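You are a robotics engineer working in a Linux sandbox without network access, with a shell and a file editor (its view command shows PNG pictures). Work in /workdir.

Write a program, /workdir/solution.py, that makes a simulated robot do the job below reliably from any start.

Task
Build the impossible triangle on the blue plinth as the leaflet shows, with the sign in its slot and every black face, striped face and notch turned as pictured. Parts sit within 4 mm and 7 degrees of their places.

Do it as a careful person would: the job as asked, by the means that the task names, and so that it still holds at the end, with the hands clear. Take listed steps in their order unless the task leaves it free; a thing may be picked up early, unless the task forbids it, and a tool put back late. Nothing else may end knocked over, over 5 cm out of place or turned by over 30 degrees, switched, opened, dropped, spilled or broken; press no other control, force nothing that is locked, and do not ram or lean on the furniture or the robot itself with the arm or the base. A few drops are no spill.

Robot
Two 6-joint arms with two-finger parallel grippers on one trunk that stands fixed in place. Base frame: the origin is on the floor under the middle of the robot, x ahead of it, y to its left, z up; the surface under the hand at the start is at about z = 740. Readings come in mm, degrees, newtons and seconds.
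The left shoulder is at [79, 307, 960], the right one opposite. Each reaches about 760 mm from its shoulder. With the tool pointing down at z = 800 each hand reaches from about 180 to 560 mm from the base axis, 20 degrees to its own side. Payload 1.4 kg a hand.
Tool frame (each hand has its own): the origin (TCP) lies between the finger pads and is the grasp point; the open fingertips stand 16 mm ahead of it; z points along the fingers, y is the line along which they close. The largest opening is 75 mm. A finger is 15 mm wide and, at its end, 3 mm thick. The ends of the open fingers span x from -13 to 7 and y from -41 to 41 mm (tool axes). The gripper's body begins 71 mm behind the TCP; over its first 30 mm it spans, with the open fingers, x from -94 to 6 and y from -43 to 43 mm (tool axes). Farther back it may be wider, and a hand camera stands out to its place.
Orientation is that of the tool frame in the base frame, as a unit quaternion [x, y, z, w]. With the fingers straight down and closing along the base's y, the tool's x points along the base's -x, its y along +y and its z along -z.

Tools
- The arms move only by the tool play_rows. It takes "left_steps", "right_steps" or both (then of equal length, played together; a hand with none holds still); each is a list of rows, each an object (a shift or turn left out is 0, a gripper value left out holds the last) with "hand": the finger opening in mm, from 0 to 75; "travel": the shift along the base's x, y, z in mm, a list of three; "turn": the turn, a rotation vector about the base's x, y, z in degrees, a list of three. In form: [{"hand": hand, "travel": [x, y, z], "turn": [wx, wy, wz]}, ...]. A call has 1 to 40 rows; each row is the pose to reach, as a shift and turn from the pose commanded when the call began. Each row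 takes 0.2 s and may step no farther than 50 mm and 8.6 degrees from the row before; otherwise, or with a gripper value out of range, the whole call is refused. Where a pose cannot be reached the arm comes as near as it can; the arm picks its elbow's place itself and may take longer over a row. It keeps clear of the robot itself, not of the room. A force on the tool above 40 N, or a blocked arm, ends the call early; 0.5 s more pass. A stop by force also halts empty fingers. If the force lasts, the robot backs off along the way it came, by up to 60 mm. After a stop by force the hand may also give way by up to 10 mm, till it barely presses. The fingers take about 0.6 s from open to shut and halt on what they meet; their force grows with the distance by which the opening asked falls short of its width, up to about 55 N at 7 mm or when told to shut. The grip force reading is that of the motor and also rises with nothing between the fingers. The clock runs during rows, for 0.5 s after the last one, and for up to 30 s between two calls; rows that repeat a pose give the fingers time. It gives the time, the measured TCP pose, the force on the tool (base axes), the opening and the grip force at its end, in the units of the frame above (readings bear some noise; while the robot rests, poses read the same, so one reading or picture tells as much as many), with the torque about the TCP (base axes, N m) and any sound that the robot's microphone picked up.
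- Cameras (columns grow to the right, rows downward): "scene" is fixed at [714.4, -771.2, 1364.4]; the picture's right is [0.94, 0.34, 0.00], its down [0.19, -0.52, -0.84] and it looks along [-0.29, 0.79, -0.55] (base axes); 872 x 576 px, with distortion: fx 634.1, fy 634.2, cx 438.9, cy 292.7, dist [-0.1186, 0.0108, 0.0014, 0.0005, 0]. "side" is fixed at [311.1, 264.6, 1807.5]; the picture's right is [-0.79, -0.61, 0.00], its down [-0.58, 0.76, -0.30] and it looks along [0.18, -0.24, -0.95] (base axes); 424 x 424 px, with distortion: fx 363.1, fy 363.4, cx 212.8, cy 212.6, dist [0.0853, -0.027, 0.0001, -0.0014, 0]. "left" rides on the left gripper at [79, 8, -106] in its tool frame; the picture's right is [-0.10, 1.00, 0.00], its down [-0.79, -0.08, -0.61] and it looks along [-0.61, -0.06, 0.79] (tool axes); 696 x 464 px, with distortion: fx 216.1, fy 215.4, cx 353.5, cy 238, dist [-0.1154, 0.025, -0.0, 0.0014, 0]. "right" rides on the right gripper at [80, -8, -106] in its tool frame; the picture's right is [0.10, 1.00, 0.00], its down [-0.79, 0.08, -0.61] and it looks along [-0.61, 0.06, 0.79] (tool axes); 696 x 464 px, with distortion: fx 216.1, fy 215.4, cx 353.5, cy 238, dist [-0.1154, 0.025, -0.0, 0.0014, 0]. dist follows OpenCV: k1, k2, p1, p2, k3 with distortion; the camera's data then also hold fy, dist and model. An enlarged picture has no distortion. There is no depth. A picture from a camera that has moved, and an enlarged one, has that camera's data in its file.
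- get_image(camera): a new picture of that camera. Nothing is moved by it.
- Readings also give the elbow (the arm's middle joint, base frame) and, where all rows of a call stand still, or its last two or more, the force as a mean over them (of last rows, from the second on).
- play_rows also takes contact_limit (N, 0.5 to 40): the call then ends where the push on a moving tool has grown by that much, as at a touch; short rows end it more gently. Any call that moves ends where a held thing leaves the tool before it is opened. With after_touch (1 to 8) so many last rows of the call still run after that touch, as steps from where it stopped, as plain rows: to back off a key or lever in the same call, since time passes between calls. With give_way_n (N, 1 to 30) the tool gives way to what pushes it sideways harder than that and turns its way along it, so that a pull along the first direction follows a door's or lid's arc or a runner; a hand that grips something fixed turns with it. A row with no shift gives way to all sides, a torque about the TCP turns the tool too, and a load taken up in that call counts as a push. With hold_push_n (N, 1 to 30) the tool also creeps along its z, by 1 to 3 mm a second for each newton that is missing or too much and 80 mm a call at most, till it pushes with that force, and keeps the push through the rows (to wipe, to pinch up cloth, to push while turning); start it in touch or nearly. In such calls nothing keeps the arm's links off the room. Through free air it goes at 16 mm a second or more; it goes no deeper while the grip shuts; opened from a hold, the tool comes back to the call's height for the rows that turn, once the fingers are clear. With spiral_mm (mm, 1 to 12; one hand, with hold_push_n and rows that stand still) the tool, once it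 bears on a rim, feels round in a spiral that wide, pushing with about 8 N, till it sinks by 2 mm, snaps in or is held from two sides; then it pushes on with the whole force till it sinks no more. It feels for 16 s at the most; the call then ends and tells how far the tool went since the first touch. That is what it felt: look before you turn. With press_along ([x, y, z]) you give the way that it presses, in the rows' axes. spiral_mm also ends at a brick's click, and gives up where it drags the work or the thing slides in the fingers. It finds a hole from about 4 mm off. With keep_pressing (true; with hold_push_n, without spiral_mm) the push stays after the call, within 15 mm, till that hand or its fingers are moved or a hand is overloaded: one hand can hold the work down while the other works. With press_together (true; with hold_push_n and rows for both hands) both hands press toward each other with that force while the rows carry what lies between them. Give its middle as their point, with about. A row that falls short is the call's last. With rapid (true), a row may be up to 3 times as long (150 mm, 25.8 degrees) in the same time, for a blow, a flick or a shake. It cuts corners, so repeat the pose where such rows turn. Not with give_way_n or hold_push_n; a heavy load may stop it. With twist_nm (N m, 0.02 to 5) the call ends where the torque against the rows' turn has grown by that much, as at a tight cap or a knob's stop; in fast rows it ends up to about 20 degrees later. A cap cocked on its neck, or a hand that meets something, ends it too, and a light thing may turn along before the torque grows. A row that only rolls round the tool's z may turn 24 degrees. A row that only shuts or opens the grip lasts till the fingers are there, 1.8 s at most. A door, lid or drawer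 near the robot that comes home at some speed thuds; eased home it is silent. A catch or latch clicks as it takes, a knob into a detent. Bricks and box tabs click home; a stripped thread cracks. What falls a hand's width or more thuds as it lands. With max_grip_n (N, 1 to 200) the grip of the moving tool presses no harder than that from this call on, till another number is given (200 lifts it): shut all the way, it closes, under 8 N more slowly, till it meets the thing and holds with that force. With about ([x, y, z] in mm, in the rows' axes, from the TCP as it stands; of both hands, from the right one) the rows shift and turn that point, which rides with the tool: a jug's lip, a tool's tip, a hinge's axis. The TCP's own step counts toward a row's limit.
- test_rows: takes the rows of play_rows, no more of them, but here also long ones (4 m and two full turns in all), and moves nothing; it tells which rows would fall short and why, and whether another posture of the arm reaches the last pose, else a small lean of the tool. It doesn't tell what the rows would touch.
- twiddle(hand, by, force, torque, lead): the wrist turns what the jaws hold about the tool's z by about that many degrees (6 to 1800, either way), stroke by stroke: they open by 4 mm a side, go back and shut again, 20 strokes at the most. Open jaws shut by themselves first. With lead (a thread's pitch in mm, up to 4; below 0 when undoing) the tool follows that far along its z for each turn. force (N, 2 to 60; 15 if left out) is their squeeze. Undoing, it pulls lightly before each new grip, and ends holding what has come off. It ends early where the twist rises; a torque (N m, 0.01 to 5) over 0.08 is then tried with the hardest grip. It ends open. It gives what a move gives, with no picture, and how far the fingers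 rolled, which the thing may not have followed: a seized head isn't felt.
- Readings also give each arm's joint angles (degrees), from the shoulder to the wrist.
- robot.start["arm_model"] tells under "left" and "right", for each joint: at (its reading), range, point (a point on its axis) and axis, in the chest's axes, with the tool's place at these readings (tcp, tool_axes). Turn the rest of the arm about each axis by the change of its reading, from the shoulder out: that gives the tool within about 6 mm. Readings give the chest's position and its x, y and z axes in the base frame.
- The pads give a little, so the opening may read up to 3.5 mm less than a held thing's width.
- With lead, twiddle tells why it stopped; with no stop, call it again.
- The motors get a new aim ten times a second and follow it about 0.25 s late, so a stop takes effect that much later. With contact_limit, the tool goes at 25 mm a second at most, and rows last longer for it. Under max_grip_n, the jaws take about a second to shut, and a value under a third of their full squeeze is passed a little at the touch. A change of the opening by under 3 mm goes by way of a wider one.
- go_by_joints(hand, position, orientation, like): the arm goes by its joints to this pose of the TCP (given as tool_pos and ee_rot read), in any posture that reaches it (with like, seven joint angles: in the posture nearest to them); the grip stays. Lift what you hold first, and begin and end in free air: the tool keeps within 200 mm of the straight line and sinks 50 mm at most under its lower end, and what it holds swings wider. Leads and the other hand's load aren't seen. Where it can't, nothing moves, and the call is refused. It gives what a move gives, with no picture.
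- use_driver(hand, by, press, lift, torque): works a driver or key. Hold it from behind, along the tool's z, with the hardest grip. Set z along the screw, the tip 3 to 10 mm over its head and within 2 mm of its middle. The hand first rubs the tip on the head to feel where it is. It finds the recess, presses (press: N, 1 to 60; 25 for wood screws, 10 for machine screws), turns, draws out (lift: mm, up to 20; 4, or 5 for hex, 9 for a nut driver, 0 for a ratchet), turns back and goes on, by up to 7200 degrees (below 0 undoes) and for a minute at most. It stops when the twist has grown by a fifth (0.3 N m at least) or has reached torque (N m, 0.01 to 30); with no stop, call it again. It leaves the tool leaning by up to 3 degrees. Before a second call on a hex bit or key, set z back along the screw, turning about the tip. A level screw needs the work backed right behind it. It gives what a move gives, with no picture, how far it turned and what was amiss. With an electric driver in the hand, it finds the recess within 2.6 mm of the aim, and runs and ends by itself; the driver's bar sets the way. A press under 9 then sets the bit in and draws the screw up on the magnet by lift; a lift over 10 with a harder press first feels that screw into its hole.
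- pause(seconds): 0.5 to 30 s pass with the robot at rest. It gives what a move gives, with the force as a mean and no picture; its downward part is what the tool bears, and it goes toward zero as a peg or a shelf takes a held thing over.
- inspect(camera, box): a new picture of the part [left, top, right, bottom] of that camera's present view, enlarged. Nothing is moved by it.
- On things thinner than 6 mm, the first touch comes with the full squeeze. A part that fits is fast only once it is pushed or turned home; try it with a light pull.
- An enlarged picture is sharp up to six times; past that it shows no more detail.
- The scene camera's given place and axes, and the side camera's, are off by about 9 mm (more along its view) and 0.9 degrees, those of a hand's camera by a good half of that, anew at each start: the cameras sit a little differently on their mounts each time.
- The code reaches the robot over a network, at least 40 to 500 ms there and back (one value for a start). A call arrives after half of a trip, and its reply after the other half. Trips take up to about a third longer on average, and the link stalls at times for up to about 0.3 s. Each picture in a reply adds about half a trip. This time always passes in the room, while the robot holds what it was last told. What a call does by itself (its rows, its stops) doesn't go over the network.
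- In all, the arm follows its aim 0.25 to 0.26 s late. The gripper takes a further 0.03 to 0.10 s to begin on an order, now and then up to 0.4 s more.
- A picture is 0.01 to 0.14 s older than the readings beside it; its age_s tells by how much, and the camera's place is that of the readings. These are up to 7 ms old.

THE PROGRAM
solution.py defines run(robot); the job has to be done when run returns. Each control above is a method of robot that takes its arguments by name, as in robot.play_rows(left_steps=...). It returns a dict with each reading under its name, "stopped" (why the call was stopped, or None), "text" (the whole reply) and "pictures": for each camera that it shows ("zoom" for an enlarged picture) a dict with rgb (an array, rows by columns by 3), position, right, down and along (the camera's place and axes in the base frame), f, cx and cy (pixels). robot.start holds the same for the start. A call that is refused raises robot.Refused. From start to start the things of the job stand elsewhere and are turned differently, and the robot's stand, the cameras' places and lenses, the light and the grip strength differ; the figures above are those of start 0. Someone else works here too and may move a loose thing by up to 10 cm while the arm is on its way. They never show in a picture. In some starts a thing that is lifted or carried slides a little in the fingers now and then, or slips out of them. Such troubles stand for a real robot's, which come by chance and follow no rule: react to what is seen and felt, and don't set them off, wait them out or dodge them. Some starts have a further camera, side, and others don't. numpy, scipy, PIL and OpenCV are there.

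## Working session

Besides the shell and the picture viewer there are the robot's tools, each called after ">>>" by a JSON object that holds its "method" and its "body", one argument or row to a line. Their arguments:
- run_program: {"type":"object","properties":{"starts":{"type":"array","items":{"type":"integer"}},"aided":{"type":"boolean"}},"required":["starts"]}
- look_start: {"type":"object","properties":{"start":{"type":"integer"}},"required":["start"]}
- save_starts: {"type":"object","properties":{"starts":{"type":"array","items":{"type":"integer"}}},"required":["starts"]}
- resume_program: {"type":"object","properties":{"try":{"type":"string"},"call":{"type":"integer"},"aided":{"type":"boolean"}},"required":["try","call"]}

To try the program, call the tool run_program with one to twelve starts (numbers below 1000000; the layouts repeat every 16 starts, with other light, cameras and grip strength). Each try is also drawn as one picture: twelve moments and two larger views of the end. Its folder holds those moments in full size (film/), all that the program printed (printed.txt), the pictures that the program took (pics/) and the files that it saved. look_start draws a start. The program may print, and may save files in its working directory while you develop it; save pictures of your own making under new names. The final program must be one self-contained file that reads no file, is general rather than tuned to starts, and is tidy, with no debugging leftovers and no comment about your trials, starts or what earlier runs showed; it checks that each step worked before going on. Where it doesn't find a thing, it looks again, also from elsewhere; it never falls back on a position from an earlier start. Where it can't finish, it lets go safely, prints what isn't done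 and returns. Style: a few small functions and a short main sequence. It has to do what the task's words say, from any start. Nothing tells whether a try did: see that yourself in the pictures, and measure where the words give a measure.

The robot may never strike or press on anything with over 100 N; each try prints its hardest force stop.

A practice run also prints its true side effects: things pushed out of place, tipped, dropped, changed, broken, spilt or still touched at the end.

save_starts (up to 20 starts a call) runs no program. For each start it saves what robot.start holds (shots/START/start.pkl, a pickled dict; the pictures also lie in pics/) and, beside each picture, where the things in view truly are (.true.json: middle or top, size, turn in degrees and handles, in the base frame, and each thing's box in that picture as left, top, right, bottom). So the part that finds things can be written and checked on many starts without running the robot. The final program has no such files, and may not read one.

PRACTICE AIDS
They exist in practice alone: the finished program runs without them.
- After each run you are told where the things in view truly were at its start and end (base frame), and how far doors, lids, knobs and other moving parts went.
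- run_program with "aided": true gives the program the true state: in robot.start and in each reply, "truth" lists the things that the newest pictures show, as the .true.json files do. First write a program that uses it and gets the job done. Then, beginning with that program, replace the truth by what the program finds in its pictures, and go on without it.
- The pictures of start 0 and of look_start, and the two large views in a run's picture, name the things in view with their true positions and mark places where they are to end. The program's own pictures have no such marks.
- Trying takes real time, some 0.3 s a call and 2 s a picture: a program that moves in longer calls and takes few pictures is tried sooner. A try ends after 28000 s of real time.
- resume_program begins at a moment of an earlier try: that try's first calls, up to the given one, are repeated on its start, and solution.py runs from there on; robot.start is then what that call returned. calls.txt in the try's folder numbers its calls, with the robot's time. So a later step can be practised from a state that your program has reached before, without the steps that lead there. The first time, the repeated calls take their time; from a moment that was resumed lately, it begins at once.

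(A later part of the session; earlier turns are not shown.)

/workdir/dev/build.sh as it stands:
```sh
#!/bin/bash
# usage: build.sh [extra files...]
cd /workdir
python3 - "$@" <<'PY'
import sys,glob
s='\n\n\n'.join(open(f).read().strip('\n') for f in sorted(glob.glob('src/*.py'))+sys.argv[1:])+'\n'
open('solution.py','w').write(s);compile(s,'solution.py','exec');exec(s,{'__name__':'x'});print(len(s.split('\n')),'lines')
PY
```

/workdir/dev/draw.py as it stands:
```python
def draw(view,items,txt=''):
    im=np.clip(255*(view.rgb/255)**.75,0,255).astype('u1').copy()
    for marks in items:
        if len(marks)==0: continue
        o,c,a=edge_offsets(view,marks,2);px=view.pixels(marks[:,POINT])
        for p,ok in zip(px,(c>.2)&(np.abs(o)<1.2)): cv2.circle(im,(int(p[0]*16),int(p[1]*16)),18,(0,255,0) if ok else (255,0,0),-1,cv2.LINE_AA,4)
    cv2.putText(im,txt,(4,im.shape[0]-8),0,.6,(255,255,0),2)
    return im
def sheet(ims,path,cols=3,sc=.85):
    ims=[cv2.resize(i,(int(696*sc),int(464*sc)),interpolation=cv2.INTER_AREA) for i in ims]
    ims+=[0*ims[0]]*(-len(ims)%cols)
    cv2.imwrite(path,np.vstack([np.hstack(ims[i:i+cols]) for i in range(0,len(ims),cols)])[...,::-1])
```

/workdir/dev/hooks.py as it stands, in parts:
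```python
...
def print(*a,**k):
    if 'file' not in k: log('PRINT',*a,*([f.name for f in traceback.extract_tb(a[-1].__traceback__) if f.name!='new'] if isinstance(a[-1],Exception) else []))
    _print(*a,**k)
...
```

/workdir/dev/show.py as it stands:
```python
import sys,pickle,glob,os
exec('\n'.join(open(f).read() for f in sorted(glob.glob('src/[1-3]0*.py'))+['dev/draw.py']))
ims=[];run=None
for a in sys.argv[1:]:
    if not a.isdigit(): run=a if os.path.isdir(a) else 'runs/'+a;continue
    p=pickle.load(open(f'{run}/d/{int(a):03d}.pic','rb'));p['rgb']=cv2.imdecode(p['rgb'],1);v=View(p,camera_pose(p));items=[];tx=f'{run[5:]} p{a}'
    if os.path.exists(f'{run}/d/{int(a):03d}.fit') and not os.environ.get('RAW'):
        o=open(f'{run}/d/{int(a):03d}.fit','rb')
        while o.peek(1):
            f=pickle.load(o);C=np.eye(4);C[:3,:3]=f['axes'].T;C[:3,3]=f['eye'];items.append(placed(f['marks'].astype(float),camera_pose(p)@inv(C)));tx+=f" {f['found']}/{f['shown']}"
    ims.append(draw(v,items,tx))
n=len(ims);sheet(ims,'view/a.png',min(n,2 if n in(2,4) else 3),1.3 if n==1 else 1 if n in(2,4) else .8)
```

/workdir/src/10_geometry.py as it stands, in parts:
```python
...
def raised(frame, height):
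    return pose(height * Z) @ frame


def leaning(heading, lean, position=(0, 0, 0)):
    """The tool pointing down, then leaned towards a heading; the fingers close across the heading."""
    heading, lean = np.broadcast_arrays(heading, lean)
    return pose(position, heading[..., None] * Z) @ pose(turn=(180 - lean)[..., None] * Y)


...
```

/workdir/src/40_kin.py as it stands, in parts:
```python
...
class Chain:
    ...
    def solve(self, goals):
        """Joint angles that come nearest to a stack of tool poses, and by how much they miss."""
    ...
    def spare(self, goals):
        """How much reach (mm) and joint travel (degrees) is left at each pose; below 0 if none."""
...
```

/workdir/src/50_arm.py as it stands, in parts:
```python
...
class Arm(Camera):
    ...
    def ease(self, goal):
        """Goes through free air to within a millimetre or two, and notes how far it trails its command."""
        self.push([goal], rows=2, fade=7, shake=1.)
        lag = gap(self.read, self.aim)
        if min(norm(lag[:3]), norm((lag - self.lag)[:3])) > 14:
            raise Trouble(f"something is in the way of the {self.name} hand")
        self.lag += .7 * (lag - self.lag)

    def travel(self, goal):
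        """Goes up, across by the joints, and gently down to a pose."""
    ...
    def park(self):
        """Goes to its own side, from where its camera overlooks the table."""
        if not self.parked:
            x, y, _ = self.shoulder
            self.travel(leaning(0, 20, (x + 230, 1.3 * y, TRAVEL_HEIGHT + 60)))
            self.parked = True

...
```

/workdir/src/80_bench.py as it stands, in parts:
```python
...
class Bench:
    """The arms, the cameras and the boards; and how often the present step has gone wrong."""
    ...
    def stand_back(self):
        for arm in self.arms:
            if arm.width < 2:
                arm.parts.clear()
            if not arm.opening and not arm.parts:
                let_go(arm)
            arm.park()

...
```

>>> {"method": "run_program", "body": {
  "starts": [0,1,2,3,4,5]
}}

```text
start 0: the program ran to its end; ended at 616 s after 175 calls; force stops 0; side effects: none; picture: runs/026_start0/film.png
truly, at the start (base frame, mm): plinth middle [509.0, 24.0, 752.0], turned -131.0 degrees; plain cube middle [341.0, 303.0, 779.0], turned -113.0 degrees; socket cube middle [535.0, -272.0, 779.0], turned 18.0 degrees; plain cube middle [368.0, 367.0, 779.0], turned -23.0 degrees; plain cube middle [468.0, -294.0, 779.0], turned -72.0 degrees; plain cube middle [405.0, 275.0, 779.0], turned -23.0 degrees; plain cube middle [490.0, -360.0, 779.0], turned -72.0 degrees; plain cube middle [466.0, 249.0, 779.0], turned -113.0 degrees; socket cube middle [433.0, 339.0, 779.0], turned -113.0 degrees; notched cube middle [556.0, -339.0, 779.0], turned -72.0 degrees; title sign middle [610.0, -286.0, 768.0], turned -72.0 degrees; cube holder middle [417.0, 308.0, 752.0], turned -113.0 degrees; sign holder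 middle [544.0, -306.0, 752.0], turned -72.0 degrees
truly, at the end (base frame, mm): plinth middle [507.0, 23.0, 752.0], turned -130.0 degrees; plain cube middle [341.0, 303.0, 779.0], turned -113.0 degrees; socket cube middle [413.0, 16.0, 779.0], turned 50.0 degrees; plain cube middle [368.0, 367.0, 779.0], turned -23.0 degrees; plain cube middle [468.0, -294.0, 779.0], turned -72.0 degrees; plain cube middle [402.0, 277.0, 779.0], turned -23.0 degrees; plain cube middle [490.0, -360.0, 779.0], turned -72.0 degrees; plain cube middle [467.0, 248.0, 779.0], turned -113.0 degrees; socket cube middle [434.0, 263.0, 793.0], turned -113.0 degrees; notched cube middle [556.0, -339.0, 779.0], turned -72.0 degrees; title sign middle [610.0, -286.0, 768.0], turned -72.0 degrees; cube holder middle [417.0, 308.0, 752.0], turned -113.0 degrees; sign holder middle [544.0, -306.0, 752.0], turned -72.0 degrees
Trouble: fake drop
Trouble: the parts in sight are not those of the kit
The triangle is built.
ran to end, robot time 615.8 real 1007 cpu 322

start 1: the program ran to its end; ended at 578 s after 178 calls; force stops 0; side effects: none; picture: runs/026_start1/film.png
truly, at the start (base frame, mm): plinth middle [507.0, 53.0, 752.0], turned -161.0 degrees; plain cube middle [488.0, 218.0, 779.0], turned -89.0 degrees; socket cube middle [449.0, -190.0, 779.0], turned -1.0 degrees; plain cube middle [487.0, 288.0, 779.0], turned 1.0 degrees; plain cube middle [379.0, -188.0, 779.0], turned -91.0 degrees; plain cube middle [558.0, 219.0, 779.0], turned 1.0 degrees; plain cube middle [377.0, -258.0, 779.0], turned -91.0 degrees; plain cube middle [625.0, 220.0, 779.0], turned -89.0 degrees; socket cube middle [557.0, 289.0, 779.0], turned -89.0 degrees; notched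 cube middle [447.0, -260.0, 779.0], turned -91.0 degrees; title sign middle [515.0, -226.0, 768.0], turned -91.0 degrees; sign holder middle [446.0, -225.0, 752.0], turned -91.0 degrees; cube holder middle [556.0, 254.0, 752.0], turned -89.0 degrees
truly, at the end (base frame, mm): plinth middle [503.0, 48.0, 752.0], turned -158.0 degrees; plain cube middle [487.0, 218.0, 779.0], turned -89.0 degrees; socket cube middle [417.0, 85.0, 779.0], turned 21.0 degrees; plain cube middle [487.0, 291.0, 779.0], turned 1.0 degrees; plain cube middle [378.0, -188.0, 779.0], turned -91.0 degrees; plain cube middle [557.0, 220.0, 779.0], turned 1.0 degrees; plain cube middle [377.0, -258.0, 779.0], turned -91.0 degrees; plain cube middle [624.0, 221.0, 779.0], turned -89.0 degrees; socket cube middle [252.0, 181.0, 756.0], turned -167.0 degrees; notched cube middle [447.0, -260.0, 779.0], turned -91.0 degrees; title sign middle [515.0, -226.0, 768.0], turned -91.0 degrees; sign holder middle [446.0, -225.0, 752.0], turned -91.0 degrees; cube holder middle [555.0, 255.0, 752.0], turned -89.0 degrees
Trouble: fake drop
Trouble: the parts in sight are not those of the kit
The triangle is built.
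ran to end, robot time 577.8 real 1001 cpu 313

start 2: the program ran to its end; ended at 659 s after 274 calls; force stops 0; side effects: none; picture: runs/026_start2/film.png
truly, at the start (base frame, mm): plinth middle [551.0, -6.0, 752.0], turned -135.0 degrees; plain cube middle [385.0, 185.0, 779.0], turned -55.0 degrees; socket cube middle [546.0, -268.0, 779.0], turned -26.0 degrees; plain cube middle [345.0, 242.0, 779.0], turned 35.0 degrees; plain cube middle [483.0, -237.0, 779.0], turned -116.0 degrees; plain cube middle [442.0, 225.0, 779.0], turned 35.0 degrees; plain cube middle [453.0, -300.0, 779.0], turned -116.0 degrees; plain cube middle [497.0, 264.0, 779.0], turned -55.0 degrees; socket cube middle [402.0, 282.0, 779.0], turned -55.0 degrees; notched cube middle [516.0, -331.0, 779.0], turned -116.0 degrees; title sign middle [591.0, -328.0, 768.0], turned -116.0 degrees; cube holder middle [421.0, 253.0, 752.0], turned -55.0 degrees; sign holder middle [529.0, -298.0, 752.0], turned -116.0 degrees
truly, at the end (base frame, mm): plinth middle [550.0, -6.0, 752.0], turned -135.0 degrees; plain cube middle [385.0, 185.0, 779.0], turned -55.0 degrees; socket cube middle [471.0, -270.0, 793.0], turned -26.0 degrees; plain cube middle [345.0, 242.0, 779.0], turned 35.0 degrees; plain cube middle [483.0, -237.0, 779.0], turned -116.0 degrees; plain cube middle [442.0, 225.0, 779.0], turned 35.0 degrees; plain cube middle [453.0, -300.0, 779.0], turned -116.0 degrees; plain cube middle [497.0, 264.0, 779.0], turned -55.0 degrees; socket cube middle [456.0, -6.0, 779.0], turned -135.0 degrees; notched cube middle [515.0, -331.0, 779.0], turned -116.0 degrees; title sign middle [563.0, -86.0, 768.0], turned -135.0 degrees; cube holder middle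 [420.0, 253.0, 752.0], turned -55.0 degrees; sign holder middle [529.0, -298.0, 752.0], turned -116.0 degrees
Trouble: fake drop
Trouble: fake drop
Trouble: the fallen part is not where it was
Trouble: the fallen part is not where it was
The triangle is built.
ran to end, robot time 659.0 real 1058 cpu 265

start 3: the program ran to its end; ended at 399 s after 150 calls; force stops 0; side effects: none; picture: runs/026_start3/film.png
truly, at the start (base frame, mm): plinth middle [585.0, -2.0, 752.0], turned -134.0 degrees; plain cube middle [345.0, 193.0, 779.0], turned -66.0 degrees; socket cube middle [468.0, -287.0, 779.0], turned -26.0 degrees; plain cube middle [316.0, 257.0, 779.0], turned 24.0 degrees; plain cube middle [405.0, -256.0, 779.0], turned -116.0 degrees; plain cube middle [409.0, 221.0, 779.0], turned 24.0 degrees; plain cube middle [375.0, -319.0, 779.0], turned -116.0 degrees; plain cube middle [470.0, 248.0, 779.0], turned -66.0 degrees; socket cube middle [381.0, 285.0, 779.0], turned -66.0 degrees; notched cube middle [437.0, -350.0, 779.0], turned -116.0 degrees; title sign middle [513.0, -348.0, 768.0], turned -116.0 degrees; cube holder middle [393.0, 252.0, 752.0], turned -66.0 degrees; sign holder middle [451.0, -318.0, 752.0], turned -116.0 degrees
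truly, at the end (base frame, mm): plinth middle [583.0, -1.0, 752.0], turned -134.0 degrees; plain cube middle [345.0, 193.0, 779.0], turned -66.0 degrees; socket cube middle [465.0, -286.0, 779.0], turned -26.0 degrees; plain cube middle [316.0, 257.0, 779.0], turned 24.0 degrees; plain cube middle [405.0, -256.0, 779.0], turned -116.0 degrees; plain cube middle [409.0, 221.0, 779.0], turned 24.0 degrees; plain cube middle [374.0, -319.0, 779.0], turned -116.0 degrees; plain cube middle [470.0, 248.0, 779.0], turned -66.0 degrees; socket cube middle [381.0, 285.0, 779.0], turned -66.0 degrees; notched cube middle [437.0, -350.0, 779.0], turned -116.0 degrees; title sign middle [597.0, -82.0, 768.0], turned -134.0 degrees; sign holder middle [451.0, -318.0, 752.0], turned -116.0 degrees; cube holder middle [393.0, 252.0, 752.0], turned -66.0 degrees
Trouble: fake drop
Trouble: the left arm was stopped: out of reach
Trouble: the left arm was stopped: out of reach
The triangle is built.
ran to end, robot time 398.3 real 599 cpu 98

start 4: the program ran to its end; ended at 485 s after 176 calls; force stops 0; side effects: none; picture: runs/026_start4/film.png
truly, at the start (base frame, mm): plinth middle [535.0, 12.0, 752.0], turned -119.0 degrees; plain cube middle [395.0, 196.0, 779.0], turned -75.0 degrees; socket cube middle [509.0, -286.0, 779.0], turned -11.0 degrees; plain cube middle [377.0, 264.0, 779.0], turned 15.0 degrees; plain cube middle [440.0, -273.0, 779.0], turned -101.0 degrees; plain cube middle [462.0, 215.0, 779.0], turned 15.0 degrees; plain cube middle [427.0, -342.0, 779.0], turned -101.0 degrees; plain cube middle [527.0, 232.0, 779.0], turned -75.0 degrees; socket cube middle [444.0, 282.0, 779.0], turned -75.0 degrees; notched cube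 middle [496.0, -355.0, 779.0], turned -101.0 degrees; title sign middle [569.0, -333.0, 768.0], turned -101.0 degrees; cube holder middle [451.0, 248.0, 752.0], turned -75.0 degrees; sign holder middle [501.0, -320.0, 752.0], turned -101.0 degrees
truly, at the end (base frame, mm): plinth middle [531.0, 10.0, 752.0], turned -121.0 degrees; plain cube middle [395.0, 196.0, 779.0], turned -75.0 degrees; socket cube middle [508.0, -286.0, 779.0], turned -10.0 degrees; plain cube middle [376.0, 264.0, 779.0], turned 15.0 degrees; plain cube middle [439.0, -273.0, 779.0], turned -100.0 degrees; plain cube middle [462.0, 215.0, 779.0], turned 15.0 degrees; plain cube middle [427.0, -342.0, 779.0], turned -100.0 degrees; plain cube middle [527.0, 232.0, 779.0], turned -75.0 degrees; socket cube middle [256.0, -102.0, 756.0], turned -177.0 degrees; notched cube middle [496.0, -355.0, 779.0], turned -100.0 degrees; title sign middle [563.0, -65.0, 768.0], turned -120.0 degrees; cube holder middle [451.0, 248.0, 752.0], turned -75.0 degrees; sign holder middle [500.0, -320.0, 752.0], turned -100.0 degrees
Trouble: fake drop
Trouble: fake drop
Trouble: the left arm was stopped: out of reach
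Trouble: the left arm was stopped: out of reach
Trouble: the left arm was stopped: out of reach
Trouble: the left arm was stopped: out of reach
Not done: socket cube
ran to end, robot time 484.6 real 808 cpu 144

start 5: the program ran to its end; ended at 742 s after 276 calls; force stops 0; side effects: none; picture: runs/026_start5/film.png
truly, at the start (base frame, mm): plinth middle [542.0, 1.0, 752.0], turned -128.0 degrees; plain cube middle [479.0, 301.0, 779.0], turned -98.0 degrees; socket cube middle [387.0, -259.0, 779.0], turned 20.0 degrees; plain cube middle [489.0, 370.0, 779.0], turned -8.0 degrees; plain cube middle [321.0, -283.0, 779.0], turned -70.0 degrees; plain cube middle [548.0, 291.0, 779.0], turned -8.0 degrees; plain cube middle [344.0, -348.0, 779.0], turned -70.0 degrees; plain cube middle [614.0, 281.0, 779.0], turned -98.0 degrees; socket cube middle [558.0, 360.0, 779.0], turned -98.0 degrees; notched cube middle [410.0, -325.0, 779.0], turned -70.0 degrees; title sign middle [462.0, -269.0, 768.0], turned -70.0 degrees; sign holder middle [397.0, -293.0, 752.0], turned -70.0 degrees; cube holder middle [551.0, 326.0, 752.0], turned -98.0 degrees
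truly, at the end (base frame, mm): plinth middle [535.0, 9.0, 752.0], turned -128.0 degrees; plain cube middle [523.0, 102.0, 779.0], turned -127.0 degrees; socket cube middle [293.0, -164.0, 769.0], turned 20.0 degrees; plain cube middle [488.0, 370.0, 779.0], turned -8.0 degrees; plain cube middle [321.0, -283.0, 779.0], turned -70.0 degrees; plain cube middle [547.0, 291.0, 779.0], turned -8.0 degrees; plain cube middle [344.0, -348.0, 779.0], turned -70.0 degrees; plain cube middle [614.0, 281.0, 779.0], turned -98.0 degrees; socket cube middle [442.0, -3.0, 779.0], turned -128.0 degrees; notched cube middle [410.0, -325.0, 779.0], turned -70.0 degrees; title sign middle [461.0, -269.0, 768.0], turned -70.0 degrees; sign holder middle [396.0, -293.0, 752.0], turned -70.0 degrees; cube holder middle [550.0, 326.0, 752.0], turned -98.0 degrees
Trouble: fake drop
Trouble: the parts in sight are not those of the kit
Trouble: fake drop
The triangle is built.
ran to end, robot time 742.1 real 1176 cpu 299
```

```bash
cd /workdir && for s in 0 1 2 3 4 5; do echo == $s; dev/L 026_start$s 'TODO|DROP|FALLEN|GRASP|DETOUR|PRINT|SOUND| any [0-9]{3} ' | grep -vE 'any (7|8|9)[0-9]{2} ' | cut -c1-150; done | head -150
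```

```text
== 0
 0 c0 p0 TODO [1]
 8 c8 p6 any 654 [558 -320 764] 159 202 0.79 [542.9 -311.7 761.3 -0.2 -0.5 -72.0]
 8 c10 p8 any 654 [422 256 764] 149 210 0.71 [412.5 294.7 761.0 -0.1 -0.6 -112.8]
 36 c17 p12 GRASP socket cube left merit -9.2 head 90 lean 20 w 32.0
 68 c31 p17 DROPPED socket cube [18.1 -85.4]
 68 c31 p17 PRINT Trouble: fake drop worked build build add_part pick
 114 c51 p30 any 444 [410 64 764] 0 0 0.00 [449.2 38.0 733.1 99.8 61.3 14.8]
 114 c52 p31 any 444 [454 116 764] 0 0 0.00 [506.1 111.3 735.1 -65.5 -27.0 59.2]
 135 c56 p34 any 444 [770 272 764] 21 67 0.31 [805.4 263.7 764.0 -61.6 161.2 -10.1]
 135 c57 p35 any 444 [470 128 764] 0 4 0.00 [486.1 112.7 742.6 14.1 11.4 -22.9]
 161 c62 p38 any 444 [430 288 764] 15 26 0.58 [433.3 274.8 774.9 128.3 105.7 21.5]
 161 c63 p39 any 444 [422 -52 764] 15 70 0.21 [393.1 -44.9 784.2 127.1 99.4 -21.4]
 161 c64 p40 any 444 [486 -108 764] 21 61 0.34 [509.5 -98.2 764.7 150.6 83.0 -34.1]
 161 c65 p41 any 444 [770 280 764] 35 78 0.45 [772.4 265.6 777.8 -104.0 -57.6 -82.7]
 206 c70 p44 any 444 [414 64 764] 10 10 1.00 [402.8 -3.8 739.6 -41.2 -95.2 120.2]
 206 c71 p45 any 444 [462 120 764] 0 0 0.00 [487.7 74.5 735.2 -14.5 -72.3 -33.3]
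 206 c72 p46 any 444 [770 260 764] 22 42 0.52 [801.7 236.4 786.4 90.8 77.8 60.0]
 240 c76 p49 any 444 [770 272 764] 12 22 0.55 [802.1 254.5 761.8 36.6 -154.0 32.3]
 240 c77 p50 any 444 [434 268 764] 11 13 0.85 [427.9 281.7 752.1 83.5 56.3 -70.6]
 240 c78 p51 any 444 [450 96 764] 0 0 0.00 [457.3 79.1 738.7 11.5 -15.2 140.4]
 270 c83 p54 any 444 [390 -16 764] 16 24 0.67 [396.1 12.2 751.8 22.2 -63.8 -64.8]
 270 c84 p55 any 444 [502 -112 764] 15 22 0.68 [510.2 -68.8 739.5 -107.8 30.7 20.0]
 270 c85 p56 any 444 [770 280 764] 27 74 0.36 [775.2 256.7 781.4 -63.8 79.5 32.6]
 270 c86 p57 any 444 [586 -28 764] 18 55 0.33 [585.9 -18.1 781.5 -93.9 -49.5 -79.7]
 270 c86 p57 FALLEN None
 270 c86 p57 PRINT Trouble: the parts in sight are not those of the kit worked build build survey
 350 c104 p70 any 444 [402 56 764] 8 10 0.80 [403.3 2.7 750.4 -24.9 -82.1 94.4]
 350 c105 p71 any 444 [442 104 764] 0 0 0.00 [480.4 75.3 738.7 13.0 104.9 -15.7]
 350 c106 p72 any 444 [770 256 764] 31 53 0.58 [774.8 237.1 797.9 90.8 71.0 50.8]
 384 c110 p75 any 444 [766 264 764] 12 36 0.33 [814.3 280.7 766.0 41.7 -126.0 104.0]
 384 c111 p76 any 444 [570 88 764] 16 18 0.89 [580.1 69.2 742.6 81.6 -41.1 123.6]
 384 c112 p77 any 444 [542 112 764] 0 0 0.00 [523.2 71.4 737.6 13.5 -6.2 -33.6]
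 384 c113 p78 any 444 [470 124 764] 8 11 0.73 [466.7 154.7 758.4 -89.3 30.4 113.7]
 424 c118 p81 any 444 [734 84 764] 22 54 0.41 [756.0 111.5 758.4 50.2 -160.6 -33.1]
 424 c119 p82 any 444 [490 -100 764] 0 5 0.00 [507.8 -57.1 728.5 138.7 32.0 101.0]
 424 c120 p83 any 444 [522 -56 764] 0 0 0.00 [531.0 -44.0 727.5 78.0 2.5 6.2]
 453 c125 p86 any 444 [410 60 764] 0 0 0.00 [437.3 40.9 742.8 -102.2 1.0 132.7]
 453 c126 p87 any 444 [482 148 764] 32 60 0.53 [476.0 147.6 791.0 -4.4 -18.1 -38.2]
 453 c127 p88 any 444 [154 144 764] 6 11 0.55 [110.8 167.6 759.0 -165.5 13.8 -23.4]
 453 c128 p89 any 444 [770 252 764] 13 26 0.50 [774.1 261.5 771.7 -16.4 -159.1 -4.9]
 485 c132 p92 any 444 [766 268 764] 23 55 0.42 [780.9 250.6 768.7 -5.4 155.1 17.6]
 485 c133 p93 any 444 [570 84 764] 0 3 0.00 [554.3 53.1 741.8 5.8 -92.4 41.8]
 485 c134 p94 any 444 [710 52 764] 27 52 0.52 [682.0 60.0 794.1 -84.7 36.9 7.7]
 485 c135 p95 any 444 [486 124 764] 0 0 0.00 [497.0 115.4 740.6 -88.1 -32.2 35.2]
 525 c140 p98 any 444 [746 92 764] 36 74 0.49 [731.0 73.4 773.1 -94.4 -4.8 -102.2]
 525 c141 p99 any 444 [494 -100 764] 25 36 0.69 [527.0 -67.2 750.6 -33.4 90.7 45.9]
 525 c142 p100 any 444 [522 -60 764] 22 26 0.85 [533.3 -60.0 750.9 -103.8 -38.7 -86.2]
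 525 c143 p101 any 444 [770 256 764] 19 33 0.58 [780.3 278.3 765.9 -73.5 68.2 -106.4]
 525 c143 p101 FALLEN None
 525 c143 p101 GRASP socket cube right merit -15.3 head 0 lean 25 w 32.0
 616 c175 p119 PRINT The triangle is built.
 616 c175 p119 PRINT ran to end, robot time 615.8 real 1007 cpu 322
== 1
 0 c0 p0 TODO [1]
 7 c8 p6 any 654 [474 -240 764] 143 194 0.74 [463.5 -235.5 784.8 -4.5 -0.2 -88.6]
 7 c10 p8 any 654 [702 136 764] 38 105 0.36 [678.0 101.1 755.5 -6.6 6.4 -151.7]
 7 c11 p9 any 654 [538 244 764] 180 187 0.96 [552.0 245.2 755.6 -4.5 -0.0 -86.9]
 35 c18 p13 GRASP socket cube left merit -10.4 head 90 lean 35 w 32.0
 67 c34 p19 DROPPED socket cube [-90.4 15.7]
 67 c34 p19 PRINT Trouble: fake drop worked build build add_part pick
 109 c54 p32 any 444 [534 168 764] 8 8 1.00 [562.6 140.7 730.2 -27.0 -71.0 -61.8]
 120 c58 p35 any 444 [538 176 764] 10 10 1.00 [519.0 235.2 755.0 -106.7 -38.8 -93.3]
 120 c59 p36 any 444 [506 -24 764] 8 10 0.80 [486.9 -47.7 742.9 -8.3 88.6 -127.7]
 120 c60 p37 any 444 [454 -140 764] 28 62 0.45 [474.6 -148.0 781.3 -111.1 91.5 24.3]
 120 c61 p38 any 444 [594 60 764] 8 12 0.67 [604.1 78.8 749.2 70.0 55.3 -28.5]
 155 c66 p41 any 444 [462 -60 764] 10 26 0.38 [485.9 -34.3 748.1 34.5 -82.8 -4.5]
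 155 c67 p42 any 444 [434 -4 764] 10 19 0.53 [491.2 -23.9 734.7 35.1 -113.9 132.2]
 155 c68 p43 any 444 [406 60 764] 13 52 0.25 [416.7 76.6 764.8 -49.6 -2.8 68.2]
 155 c69 p44 any 444 [526 168 764] 0 0 0.00 [557.5 160.6 740.6 24.0 4.5 123.0]
 198 c74 p47 any 444 [534 168 764] 11 11 1.00 [552.8 145.2 744.4 -107.7 -45.2 129.7]
 198 c75 p48 any 444 [506 -20 764] 0 0 0.00 [505.7 -31.7 737.2 15.6 -96.8 -118.1]
 213 c79 p51 any 444 [546 176 764] 13 21 0.62 [567.3 156.1 752.8 -90.1 -16.7 -131.4]
 213 c80 p52 any 444 [506 -24 764] 9 12 0.75 [508.3 -40.1 747.9 108.4 -9.4 -90.0]
 213 c81 p53 any 444 [490 -140 764] 10 11 0.91 [489.3 -184.5 746.3 -45.2 -168.1 -12.4]
 213 c82 p54 any 444 [594 60 764] 0 0 0.00 [605.2 60.9 736.1 45.8 93.3 104.1]
 254 c87 p57 any 444 [182 -128 764] 0 0 0.00 [149.4 -169.8 787.9 -58.0 -8.3 128.1]
 254 c88 p58 any 444 [450 -40 764] 0 0 0.00 [494.4 -27.9 740.4 -47.4 -83.8 -24.5]
 254 c89 p59 any 444 [406 68 764] 9 18 0.50 [424.8 104.0 745.5 -14.5 -103.4 -91.1]
 254 c89 p59 FALLEN None
 254 c89 p59 PRINT Trouble: the parts in sight are not those of the kit worked build build survey
 314 c107 p72 any 444 [474 152 764] 11 14 0.79 [485.6 123.0 748.9 80.5 75.9 100.8]
 314 c108 p73 any 444 [522 -592 764] 9 23 0.39 [456.9 -623.4 770.9 98.3 30.1 24.1]
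 314 c109 p74 any 444 [666 -592 764] 30 74 0.41 [624.3 -601.1 777.9 56.4 67.6 -59.8]
 314 c110 p75 any 444 [714 -588 764] 24 65 0.37 [732.4 -603.7 771.2 -51.8 -86.2 67.7]
 353 c114 p78 any 444 [202 -248 764] 28 74 0.38 [179.6 -225.9 742.8 29.6 99.3 -101.3]
 353 c115 p79 any 444 [158 -504 764] 8 49 0.16 [182.2 -530.0 773.7 91.1 50.1 66.1]
 353 c116 p80 any 444 [558 180 764] 9 14 0.64 [542.2 185.2 761.2 -84.4 -23.9 -135.1]
 353 c117 p81 any 444 [154 -364 764] 14 21 0.67 [112.1 -342.2 745.7 7.1 85.6 -100.5]
 399 c122 p84 any 444 [442 -16 764] 17 26 0.65 [484.2 -28.9 746.5 -59.1 -143.3 -7.1]
 418 c127 p87 any 444 [538 176 764] 11 11 1.00 [549.7 141.9 740.6 19.6 -95.4 21.9]
 418 c128 p88 any 444 [462 144 764] 14 32 0.44 [483.4 128.9 754.8 -25.2 -82.5 54.7]
 418 c129 p89 any 444 [654 -596 764] 31 74 0.42 [641.5 -584.6 786.0 72.1 -60.8 84.5]
 418 c130 p90 any 444 [738 -596 764] 14 40 0.35 [743.0 -591.6 778.3 -102.3 -135.3 -17.5]
 453 c134 p93 any 444 [198 -236 764] 24 85 0.28 [174.1 -252.2 737.8 42.0 -25.9 -105.4]
 453 c135 p94 any 444 [550 180 764] 15 21 0.71 [564.9 158.5 757.1 -99.5 -22.1 -129.4]
 453 c136 p95 any 444 [162 -480 764] 9 54 0.17 [152.7 -479.7 771.6 90.3 -115.4 -76.6]
 453 c137 p96 any 444 [158 -532 764] 16 56 0.29 [125.9 -504.4 747.5 121.4 90.2 45.7]
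 500 c142 p99 any 444 [462 -52 764] 21 61 0.34 [474.9 -46.3 766.3 -160.0 -45.3 49.5]
 500 c143 p100 any 444 [406 72 764] 17 27 0.63 [422.4 116.6 740.3 39.2 -90.6 -133.3]
 500 c144 p101 any 444 [534 172 764] 0 0 0.00 [562.8 168.4 734.7 4.2 17.2 -68.0]
 500 c144 p101 FALLEN None
 500 c144 p101 GRASP socket cube right merit -15.4 head 0 lean 25 w 32.0
 578 c178 p120 PRINT The triangle is built.
 578 c178 p120 PRINT ran to end, robot time 577.8 real 1001 cpu 313
== 2
 0 c0 p0 TODO [0, 1]
 7 c8 p6 any 654 [550 -300 764] 174 183 0.95 [527.9 -286.7 758.2 0.5 -0.0 -115.9]
 7 c10 p8 any 654 [430 236 764] 170 213 0.80 [417.4 264.6 758.8 0.3 0.0 -54.6]
 30 c17 p12 GRASP sign right merit -18.8 head 180 lean 35 w 6.0
 68 c38 p20 DROPPED sign [20.0 -10.4]
 68 c38 p20 PRINT Trouble: fake drop worked build build add_part pick
 110 c59 p33 any 396 [622 -324 764] 59 59 1.00 [603.7 -325.0 781.3 -0.2 0.0 64.0]
 110 c59 p33 FALLEN [603.0 -325.1 782.0] peg [0.0 -0.0 -1.0] y [-0.9 0.4 -0.0]
 110 c59 p33 GRASP sign right merit -19.1 head 0 lean 50 w 6.0
 170 c103 p58 GRASP socket cube right merit -10.1 head 0 lean 25 w 32.0
 193 c117 p63 DROPPED socket cube [-67.8 1.4]
 193 c117 p63 PRINT Trouble: fake drop worked build build add_part pick
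 237 c138 p76 any 444 [518 -124 764] 13 20 0.65 [555.4 -88.9 736.2 75.5 23.4 -120.1]
 257 c143 p79 any 444 [766 120 764] 0 0 0.00 [811.9 78.1 795.4 -111.6 -125.7 36.2]
 257 c144 p80 any 444 [578 68 764] 0 0 0.00 [584.3 65.6 740.6 77.5 31.3 35.1]
 257 c145 p81 any 444 [510 68 764] 9 9 1.00 [528.1 93.0 736.3 100.7 31.6 -94.7]
 257 c146 p82 any 444 [482 40 764] 0 0 0.00 [482.8 31.9 729.8 -120.2 49.0 70.3]
 283 c150 p85 any 444 [458 64 764] 0 0 0.00 [525.4 36.8 717.3 -111.0 -102.1 10.6]
 307 c159 p90 any 444 [518 112 764] 18 34 0.53 [540.0 110.5 757.4 -34.0 80.8 33.5]
 307 c160 p91 any 444 [462 56 764] 0 1 0.00 [476.9 23.7 726.1 -118.1 -99.0 -16.1]
 307 c161 p92 any 444 [490 -320 764] 61 86 0.71 [480.7 -304.3 780.8 -6.2 10.3 161.8]
 307 c161 p92 FALLEN [480.1 -302.4 782.0] peg [0.0 -0.0 -1.0] y [-0.3 -1.0 0.0]
 307 c161 p92 GRASP socket cube right merit -16.3 head 180 lean 25 w 32.0
 334 c164 p93 PRINT Trouble: the fallen part is not where it was worked build build add_part pick pick take_hold look
 374 c183 p106 any 444 [514 -112 764] 9 12 0.75 [554.2 -90.2 730.5 0.6 -52.6 29.3]
 374 c184 p107 any 444 [762 132 764] 24 61 0.39 [791.5 123.7 758.1 -94.5 61.0 -85.8]
 403 c189 p110 any 444 [766 116 764] 28 69 0.41 [762.4 93.2 778.5 31.0 -163.8 24.9]
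 403 c190 p111 any 444 [506 100 764] 16 18 0.89 [512.7 130.2 777.7 154.0 64.4 13.5]
 403 c191 p112 any 444 [578 68 764] 0 0 0.00 [585.6 64.1 738.5 74.2 35.1 52.2]
 403 c192 p113 any 444 [482 -348 764] 38 49 0.78 [471.7 -337.8 772.1 -1.7 6.3 59.6]
 403 c192 p113 FALLEN [470.8 -317.7 782.0] peg [-0.0 -0.0 -1.0] y [-0.9 0.5 0.0]
 403 c192 p113 GRASP socket cube right merit -28.4 head 270 lean 30 w 32.0
 403 c192 p113 DETOUR holder [539.2 -257.5 792.0] peg [-0.0 -0.0 -1.0]
 454 c195 p114 PRINT Trouble: the fallen part is not where it was worked build build add_part pick pick take_hold look
 493 c214 p127 any 444 [514 -136 764] 4 8 0.50 [543.0 -99.4 734.7 -65.7 100.4 61.3]
 493 c215 p128 any 444 [766 108 764] 33 74 0.45 [775.3 85.4 776.9 141.5 76.9 40.8]
 511 c219 p131 any 444 [766 92 764] 18 51 0.35 [784.6 72.5 787.6 -81.4 -0.2 28.3]
 531 c224 p134 any 444 [462 56 764] 16 64 0.25 [461.4 25.8 757.2 -56.2 -129.5 -15.4]
 531 c225 p135 any 444 [770 76 764] 29 70 0.41 [778.8 105.5 778.7 -46.2 -146.6 -37.1]
 531 c226 p136 any 444 [402 320 764] 9 11 0.82 [406.1 293.0 737.0 -25.5 104.5 25.3]
 559 c231 p139 any 444 [518 -140 764] 6 15 0.40 [546.7 -115.0 741.7 -69.2 103.2 -114.5]
 559 c232 p140 any 444 [766 104 764] 27 70 0.39 [760.4 73.0 780.8 141.0 78.8 10.4]
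 580 c236 p143 any 444 [766 92 764] 28 70 0.40 [799.3 89.6 754.5 -69.1 165.8 -7.1]
 598 c241 p146 any 444 [466 56 764] 11 19 0.58 [511.7 52.0 746.5 52.9 110.6 -48.1]
```

```bash
cd /workdir && for s in 3 4 5; do echo == $s; dev/L 026_start$s 'TODO|DROP|FALLEN|GRASP|DETOUR|PRINT|SOUND|CAMS' | cut -c1-150; done; for s in 0 1 2; do dev/L 026_start$s CAMS; done; python3 dev/show.py 026_start0 37 38 026_start1 31 34 40 20
```

```text
== 3
 0 c0 p0 CAMS ['scene', 'left', 'right']
 0 c0 p0 TODO [0]
 36 c17 p12 GRASP sign right merit -17.7 head 180 lean 35 w 6.0
 73 c32 p17 DROPPED sign [-28.8 68.5]
 73 c32 p17 PRINT Trouble: fake drop worked build build add_part pick
 122 c53 p30 FALLEN [491.5 -342.6 767.0] peg [0.8 -0.6 -0.0] y [0.0 -0.0 1.0]
 122 c53 p30 GRASP sign right merit -70.5 head 90 lean -90 w 50.0
 122 c53 p30 DETOUR fallen part [250.0 50.0 743.0] peg [0.9 0.5 -0.0]
 176 c73 p37 GRASP sign left merit -44.9 head 270 lean 55 w 50.0
 196 c75 p37 PRINT Trouble: the left arm was stopped: out of reach worked build build add_part pick pick take_hold travel play
 242 c93 p50 FALLEN [268.5 17.2 743.0] peg [0.9 0.5 -0.0] y [-0.0 0.0 -1.0]
 242 c93 p50 GRASP sign left merit -44.0 head 90 lean 55 w 50.0
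 265 c94 p50 PRINT Trouble: the left arm was stopped: out of reach worked build build add_part pick pick take_hold travel play
 310 c113 p63 FALLEN [260.9 40.5 743.0] peg [-0.9 -0.5 -0.0] y [0.0 -0.0 1.0]
 310 c113 p63 GRASP sign left merit -50.7 head 270 lean 55 w 50.0
 398 c150 p83 PRINT The triangle is built.
 398 c150 p83 PRINT ran to end, robot time 398.3 real 599 cpu 98
== 4
 0 c0 p0 CAMS ['scene', 'left', 'right']
 0 c0 p0 TODO [0, 1]
 37 c18 p13 GRASP sign right merit -19.7 head 90 lean 35 w 50.0
 72 c34 p19 DROPPED sign [64.8 -9.7]
 72 c34 p19 PRINT Trouble: fake drop worked build build add_part pick
 117 c55 p33 FALLEN [636.8 -289.0 758.0] peg [0.0 0.0 -1.0] y [-1.0 0.2 -0.0]
 117 c55 p33 GRASP sign right merit -22.3 head 270 lean 35 w 50.0
 194 c93 p55 GRASP socket cube left merit -10.0 head 90 lean 25 w 32.0
 230 c108 p60 DROPPED socket cube [24.4 -30.4]
 230 c108 p60 PRINT Trouble: fake drop worked build build add_part pick
 284 c130 p74 FALLEN [438.2 388.8 756.0] peg [0.4 0.9 -0.0] y [0.9 -0.4 0.0]
 284 c130 p74 GRASP socket cube left merit -43.6 head 180 lean -70 w 32.0
 284 c130 p74 DETOUR fallen part [250.0 -100.0 756.0] peg [0.9 -0.5 -0.0]
 340 c142 p79 PRINT Trouble: the left arm was stopped: out of reach worked build build add_part set_down ease push play
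 347 c150 p86 GRASP socket cube left merit -37.6 head 180 lean -70 w 32.0
 347 c150 p86 DETOUR fallen part [250.0 -100.0 756.0] peg [0.9 -0.5 -0.0]
 380 c152 p86 PRINT Trouble: the left arm was stopped: out of reach worked build build add_part set_down ease push play
 388 c159 p92 GRASP socket cube left merit -34.9 head 180 lean -70 w 32.0
 388 c159 p92 DETOUR fallen part [250.0 -100.0 756.0] peg [0.9 -0.5 -0.0]
 423 c161 p92 PRINT Trouble: the left arm was stopped: out of reach worked build build add_part set_down ease push play
 431 c168 p98 GRASP socket cube left merit -37.2 head 180 lean -70 w 32.0
 431 c168 p98 DETOUR fallen part [250.0 -100.0 756.0] peg [0.9 -0.5 -0.0]
 463 c170 p98 PRINT Trouble: the left arm was stopped: out of reach worked build build add_part set_down ease push play
 485 c176 p98 PRINT Not done: socket cube
 485 c176 p98 PRINT ran to end, robot time 484.6 real 808 cpu 144
== 5
 0 c0 p0 CAMS ['left', 'right']
 0 c0 p0 TODO [1, 2]
 35 c19 p14 GRASP socket cube right merit -10.1 head 0 lean 15 w 32.0
 67 c34 p19 DROPPED socket cube [-56.5 15.6]
 67 c34 p19 PRINT Trouble: fake drop worked build build add_part pick
 259 c87 p56 FALLEN None
 259 c87 p56 PRINT Trouble: the parts in sight are not those of the kit worked build build survey
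 451 c136 p91 FALLEN None
 451 c136 p91 GRASP socket cube left merit -16.4 head 90 lean 35 w 32.0
 529 c173 p112 GRASP socket cube right merit -9.4 head 180 lean 25 w 32.0
 564 c190 p119 GRASP plain cube left merit -9.5 head 90 lean 25 w 32.0
 596 c205 p124 DROPPED plain cube [33.2 -93.9]
 596 c205 p124 PRINT Trouble: fake drop worked build build add_part pick
 635 c227 p139 FALLEN [502.4 197.0 782.0] peg [0.0 -0.0 -1.0] y [-1.0 0.2 -0.0]
 635 c227 p139 GRASP plain cube left merit -12.0 head 270 lean 30 w 32.0
 707 c259 p157 GRASP socket cube right merit -9.4 head 180 lean 25 w 32.0
 742 c276 p164 PRINT The triangle is built.
 742 c276 p164 PRINT ran to end, robot time 742.1 real 1176 cpu 299
 0 c0 p0 CAMS ['scene', 'left', 'right']
 0 c0 p0 CAMS ['left', 'right']
 0 c0 p0 CAMS ['scene', 'left', 'right']
```

View /workdir/view/a.png

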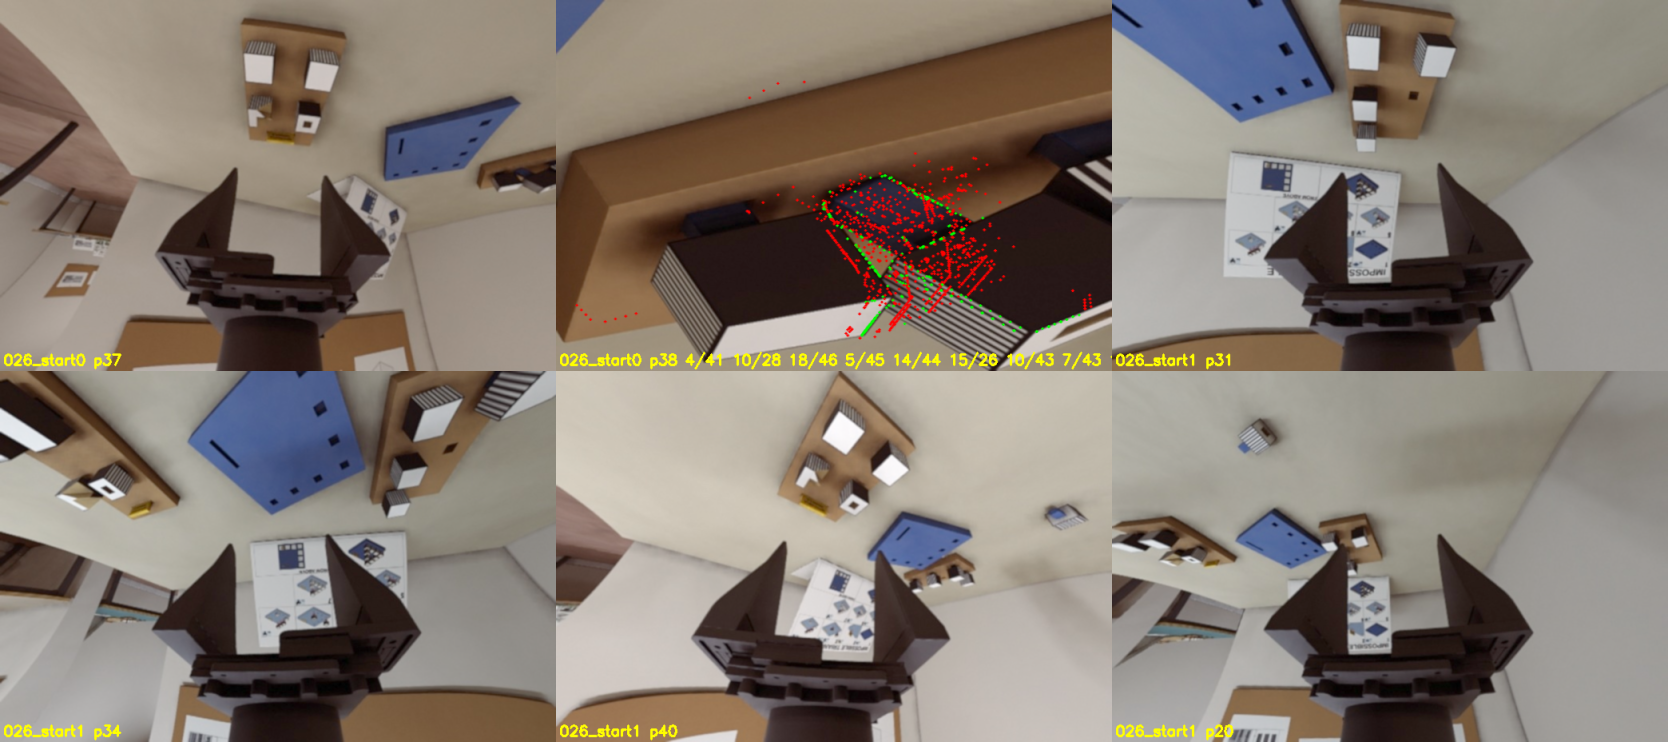

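```bash
cd /workdir && grep -n -i "reach" runs/026_start4/calls.txt | cut -c1-400 | head -3; sed -n 141,143p runs/026_start4/calls.txt | cut -c1-300; dev/L 026_start4 | awk '$1>=284 && $1<=345' | cut -c1-150;  dev/L 026_start3 | awk '$1>=122 && $1<=200 || $1>=310' | grep -vE 'ident|any|LOCA|STOCK' | cut -c1-130; ls runs/026_start4/film
```

```text
141 338.1 s play_rows
142 339.7 s play_rows
143 347.3 s play_rows
 284 c130 p74 any 444 [442 392 764] 144 151 0.95 [438.1 388.8 756.0 86.1 56.2 -86.4]
 284 c130 p74 FALLEN [438.2 388.8 756.0] peg [0.4 0.9 -0.0] y [0.9 -0.4 0.0]
 284 c130 p74 GRASP socket cube left merit -43.6 head 180 lean -70 w 32.0
 284 c130 p74 DETOUR fallen part [250.0 -100.0 756.0] peg [0.9 -0.5 -0.0]
 320 c134 p76 steer 5 [-1.9 -0.6 2.9 -0.2 0.1 -0.5] lag [-0.5 -0.2 -1.4]
 324 c137 p78 steer 2.5 [-1.4 -0.2 1.6 -0.4 0.6 -0.6] lag [-0.4 -0.0 -1.0]
 327 c139 p79 held 31.3 [-0.3 -1.1 -5.9 -0.8 0.4 0.2]
 340 c142 p79 PRINT Trouble: the left arm was stopped: out of reach worked build build add_part set_down ease push play
 122 c53 p30 FALLEN [491.5 -342.6 767.0] peg [0.8 -0.6 -0.0] y [0.0 -0.0 1.0]
 122 c53 p30 GRASP sign right merit -70.5 head 90 lean -90 w 50.0
 122 c53 p30 DETOUR fallen part [250.0 50.0 743.0] peg [0.9 0.5 -0.0]
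 144 c59 p33 steer 5 [2.4 1.6 5.0 -0.2 -0.0 -0.1] lag [1.1 -0.3 1.3]
 152 c64 p36 steer 2.5 [-0.6 0.5 0.6 0.4 0.4 0.2] lag [-0.6 0.7 -0.9]
 156 c67 p37 held 48.8 [-0.6 0.6 -2.8 0.0 -0.4 0.1]
 174 c72 p37 opened [-0.6 -1.2 -1.0 -0.1 0.1 -0.0]
 176 c73 p37 GRASP sign left merit -44.9 head 270 lean 55 w 50.0
 196 c75 p37 PRINT Trouble: the left arm was stopped: out of reach worked build build add_part pick pick take_hold travel play
 310 c113 p63 FALLEN [260.9 40.5 743.0] peg [-0.9 -0.5 -0.0] y [0.0 -0.0 1.0]
 310 c113 p63 GRASP sign left merit -50.7 head 270 lean 55 w 50.0
 334 c117 p65 steer 5 [-2.3 -1.1 0.4 0.4 -0.7 -0.5] lag [-0.7 -0.5 2.4]
 339 c120 p67 steer 2.5 [-1.4 -0.3 0.9 0.1 -0.3 -0.0] lag [-1.2 0.1 3.0]
 343 c123 p68 held 49.2 [-1.4 -0.8 -3.9 0.4 -0.8 -0.1]
 359 c129 p71 steer 6 [3.3 -0.7 -0.1 -0.7 0.1 -0.2] lag [-0.4 0.6 -0.9]
 370 c136 p75 steer 2.5 [1.5 0.3 2.0 -0.2 -0.3 0.1] lag [0.1 -0.6 7.2]
 374 c137 p75 WAY [-1 -1] outward 1
 374 c139 p77 slide c [-6.0 -5.2 -0.1] tilt [4.5 10.9 -0.0] dq [0.0 -0.4 2.7 -0.7 0.3] elb 50
 377 c142 p79 slide c [1.4 -0.7 -0.6] tilt [4.3 10.0 -0.5] dq [0.7 -0.1 2.0 -0.9 -1.0] elb 51
 384 c145 p81 press c [0.7 0.9 -13.8] tilt [-0.2 0.7 -0.6] dq [0.1 0.4 1.6 0.0 0.3] elb 72
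 387 c146 p81 opened [-0.6 0.6 -1.2 0.2 0.3 0.1]
 389 c149 p83 placed [0.4 0.2 0.0 -2.2 0.2 0.7]
 398 c150 p83 PRINT The triangle is built.
 398 c150 p83 END
 398 c150 p83 PRINT ran to end, robot time 398.3 real 599 cpu 98
00_0s.png
01_15s.png
02_46s.png
03_70s.png
04_85s.png
05_117s.png
06_162s.png
07_203s.png
08_242s.png
09_316s.png
10_354s.png
11_485s.png
```

View /workdir/runs/026_start4/film.png

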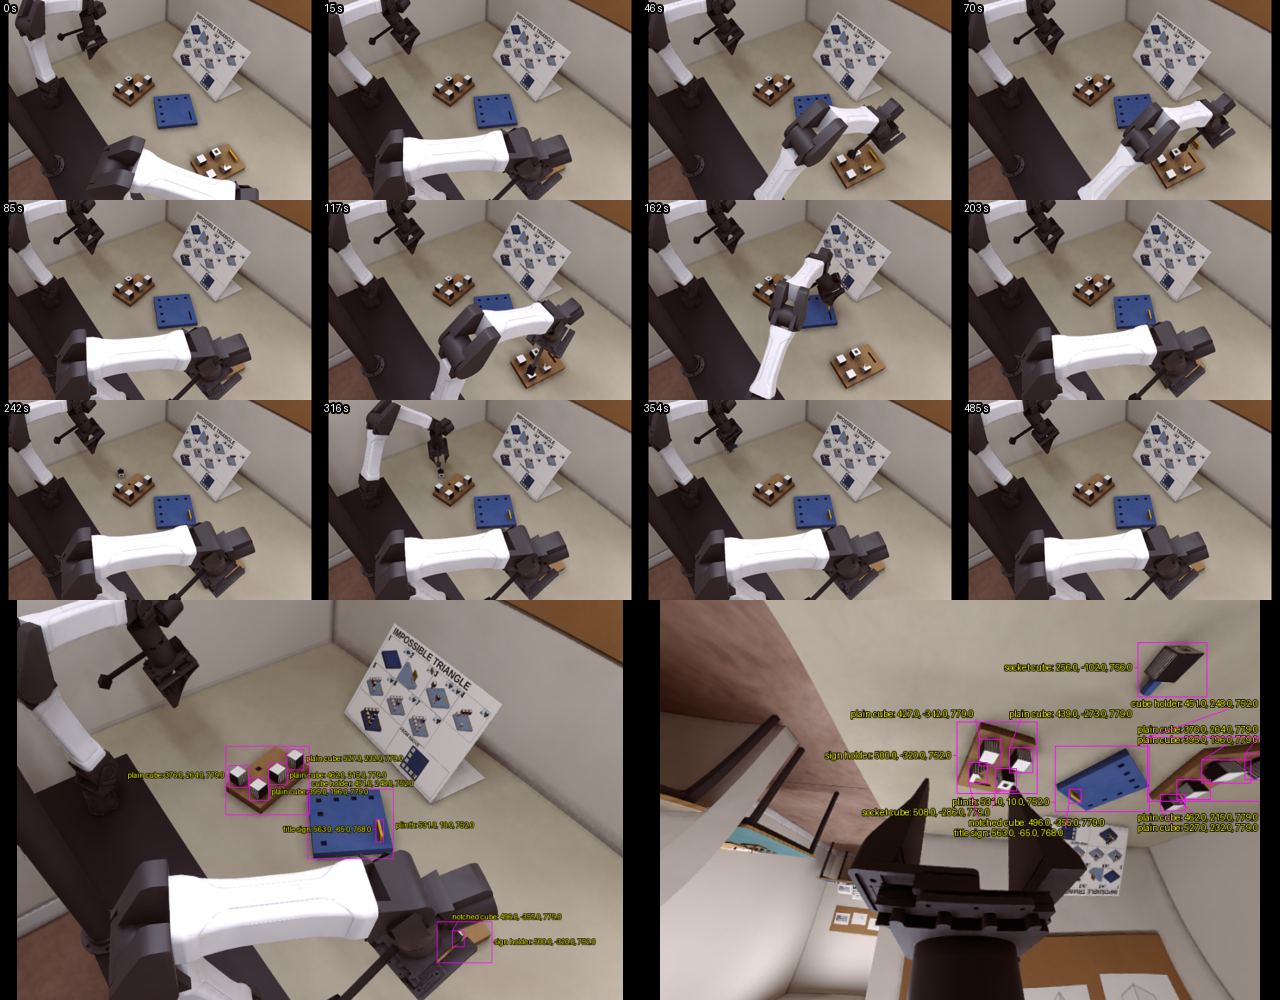

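```bash
cd /workdir && cat > dev/t2.py <<'EOF'
def run(robot):
    np.set_printoptions(precision=0,suppress=True,linewidth=200)
    b=Bench(robot);b.stand_back();a=b.arms[0]
    _call=a.call
    def call(c,**k):
        r=_call(c,**k)
        for key in r:
            if 'reach' in key: print('   ',key,r[key],'| q',r['left_joint angles'])
        return r
    a.call=call
    for h,l,p in((-30,20,(250,-100,785)),(30,-35,(250,50,840)),(-60,20,(250,-100,785)),(30,-35,(250,100,840))):
        g=leaning(h,l,p);print(h,l,p,a.chain.solve(g[None]),a.spare([g]))
        try: a.travel(raised(g,25));a.ease(g)
        except Trouble as e: print(e)
        a.park()
    print(a.chain.range)
EOF
dev/build.sh dev/t2.py
```

```text
1256 lines
```

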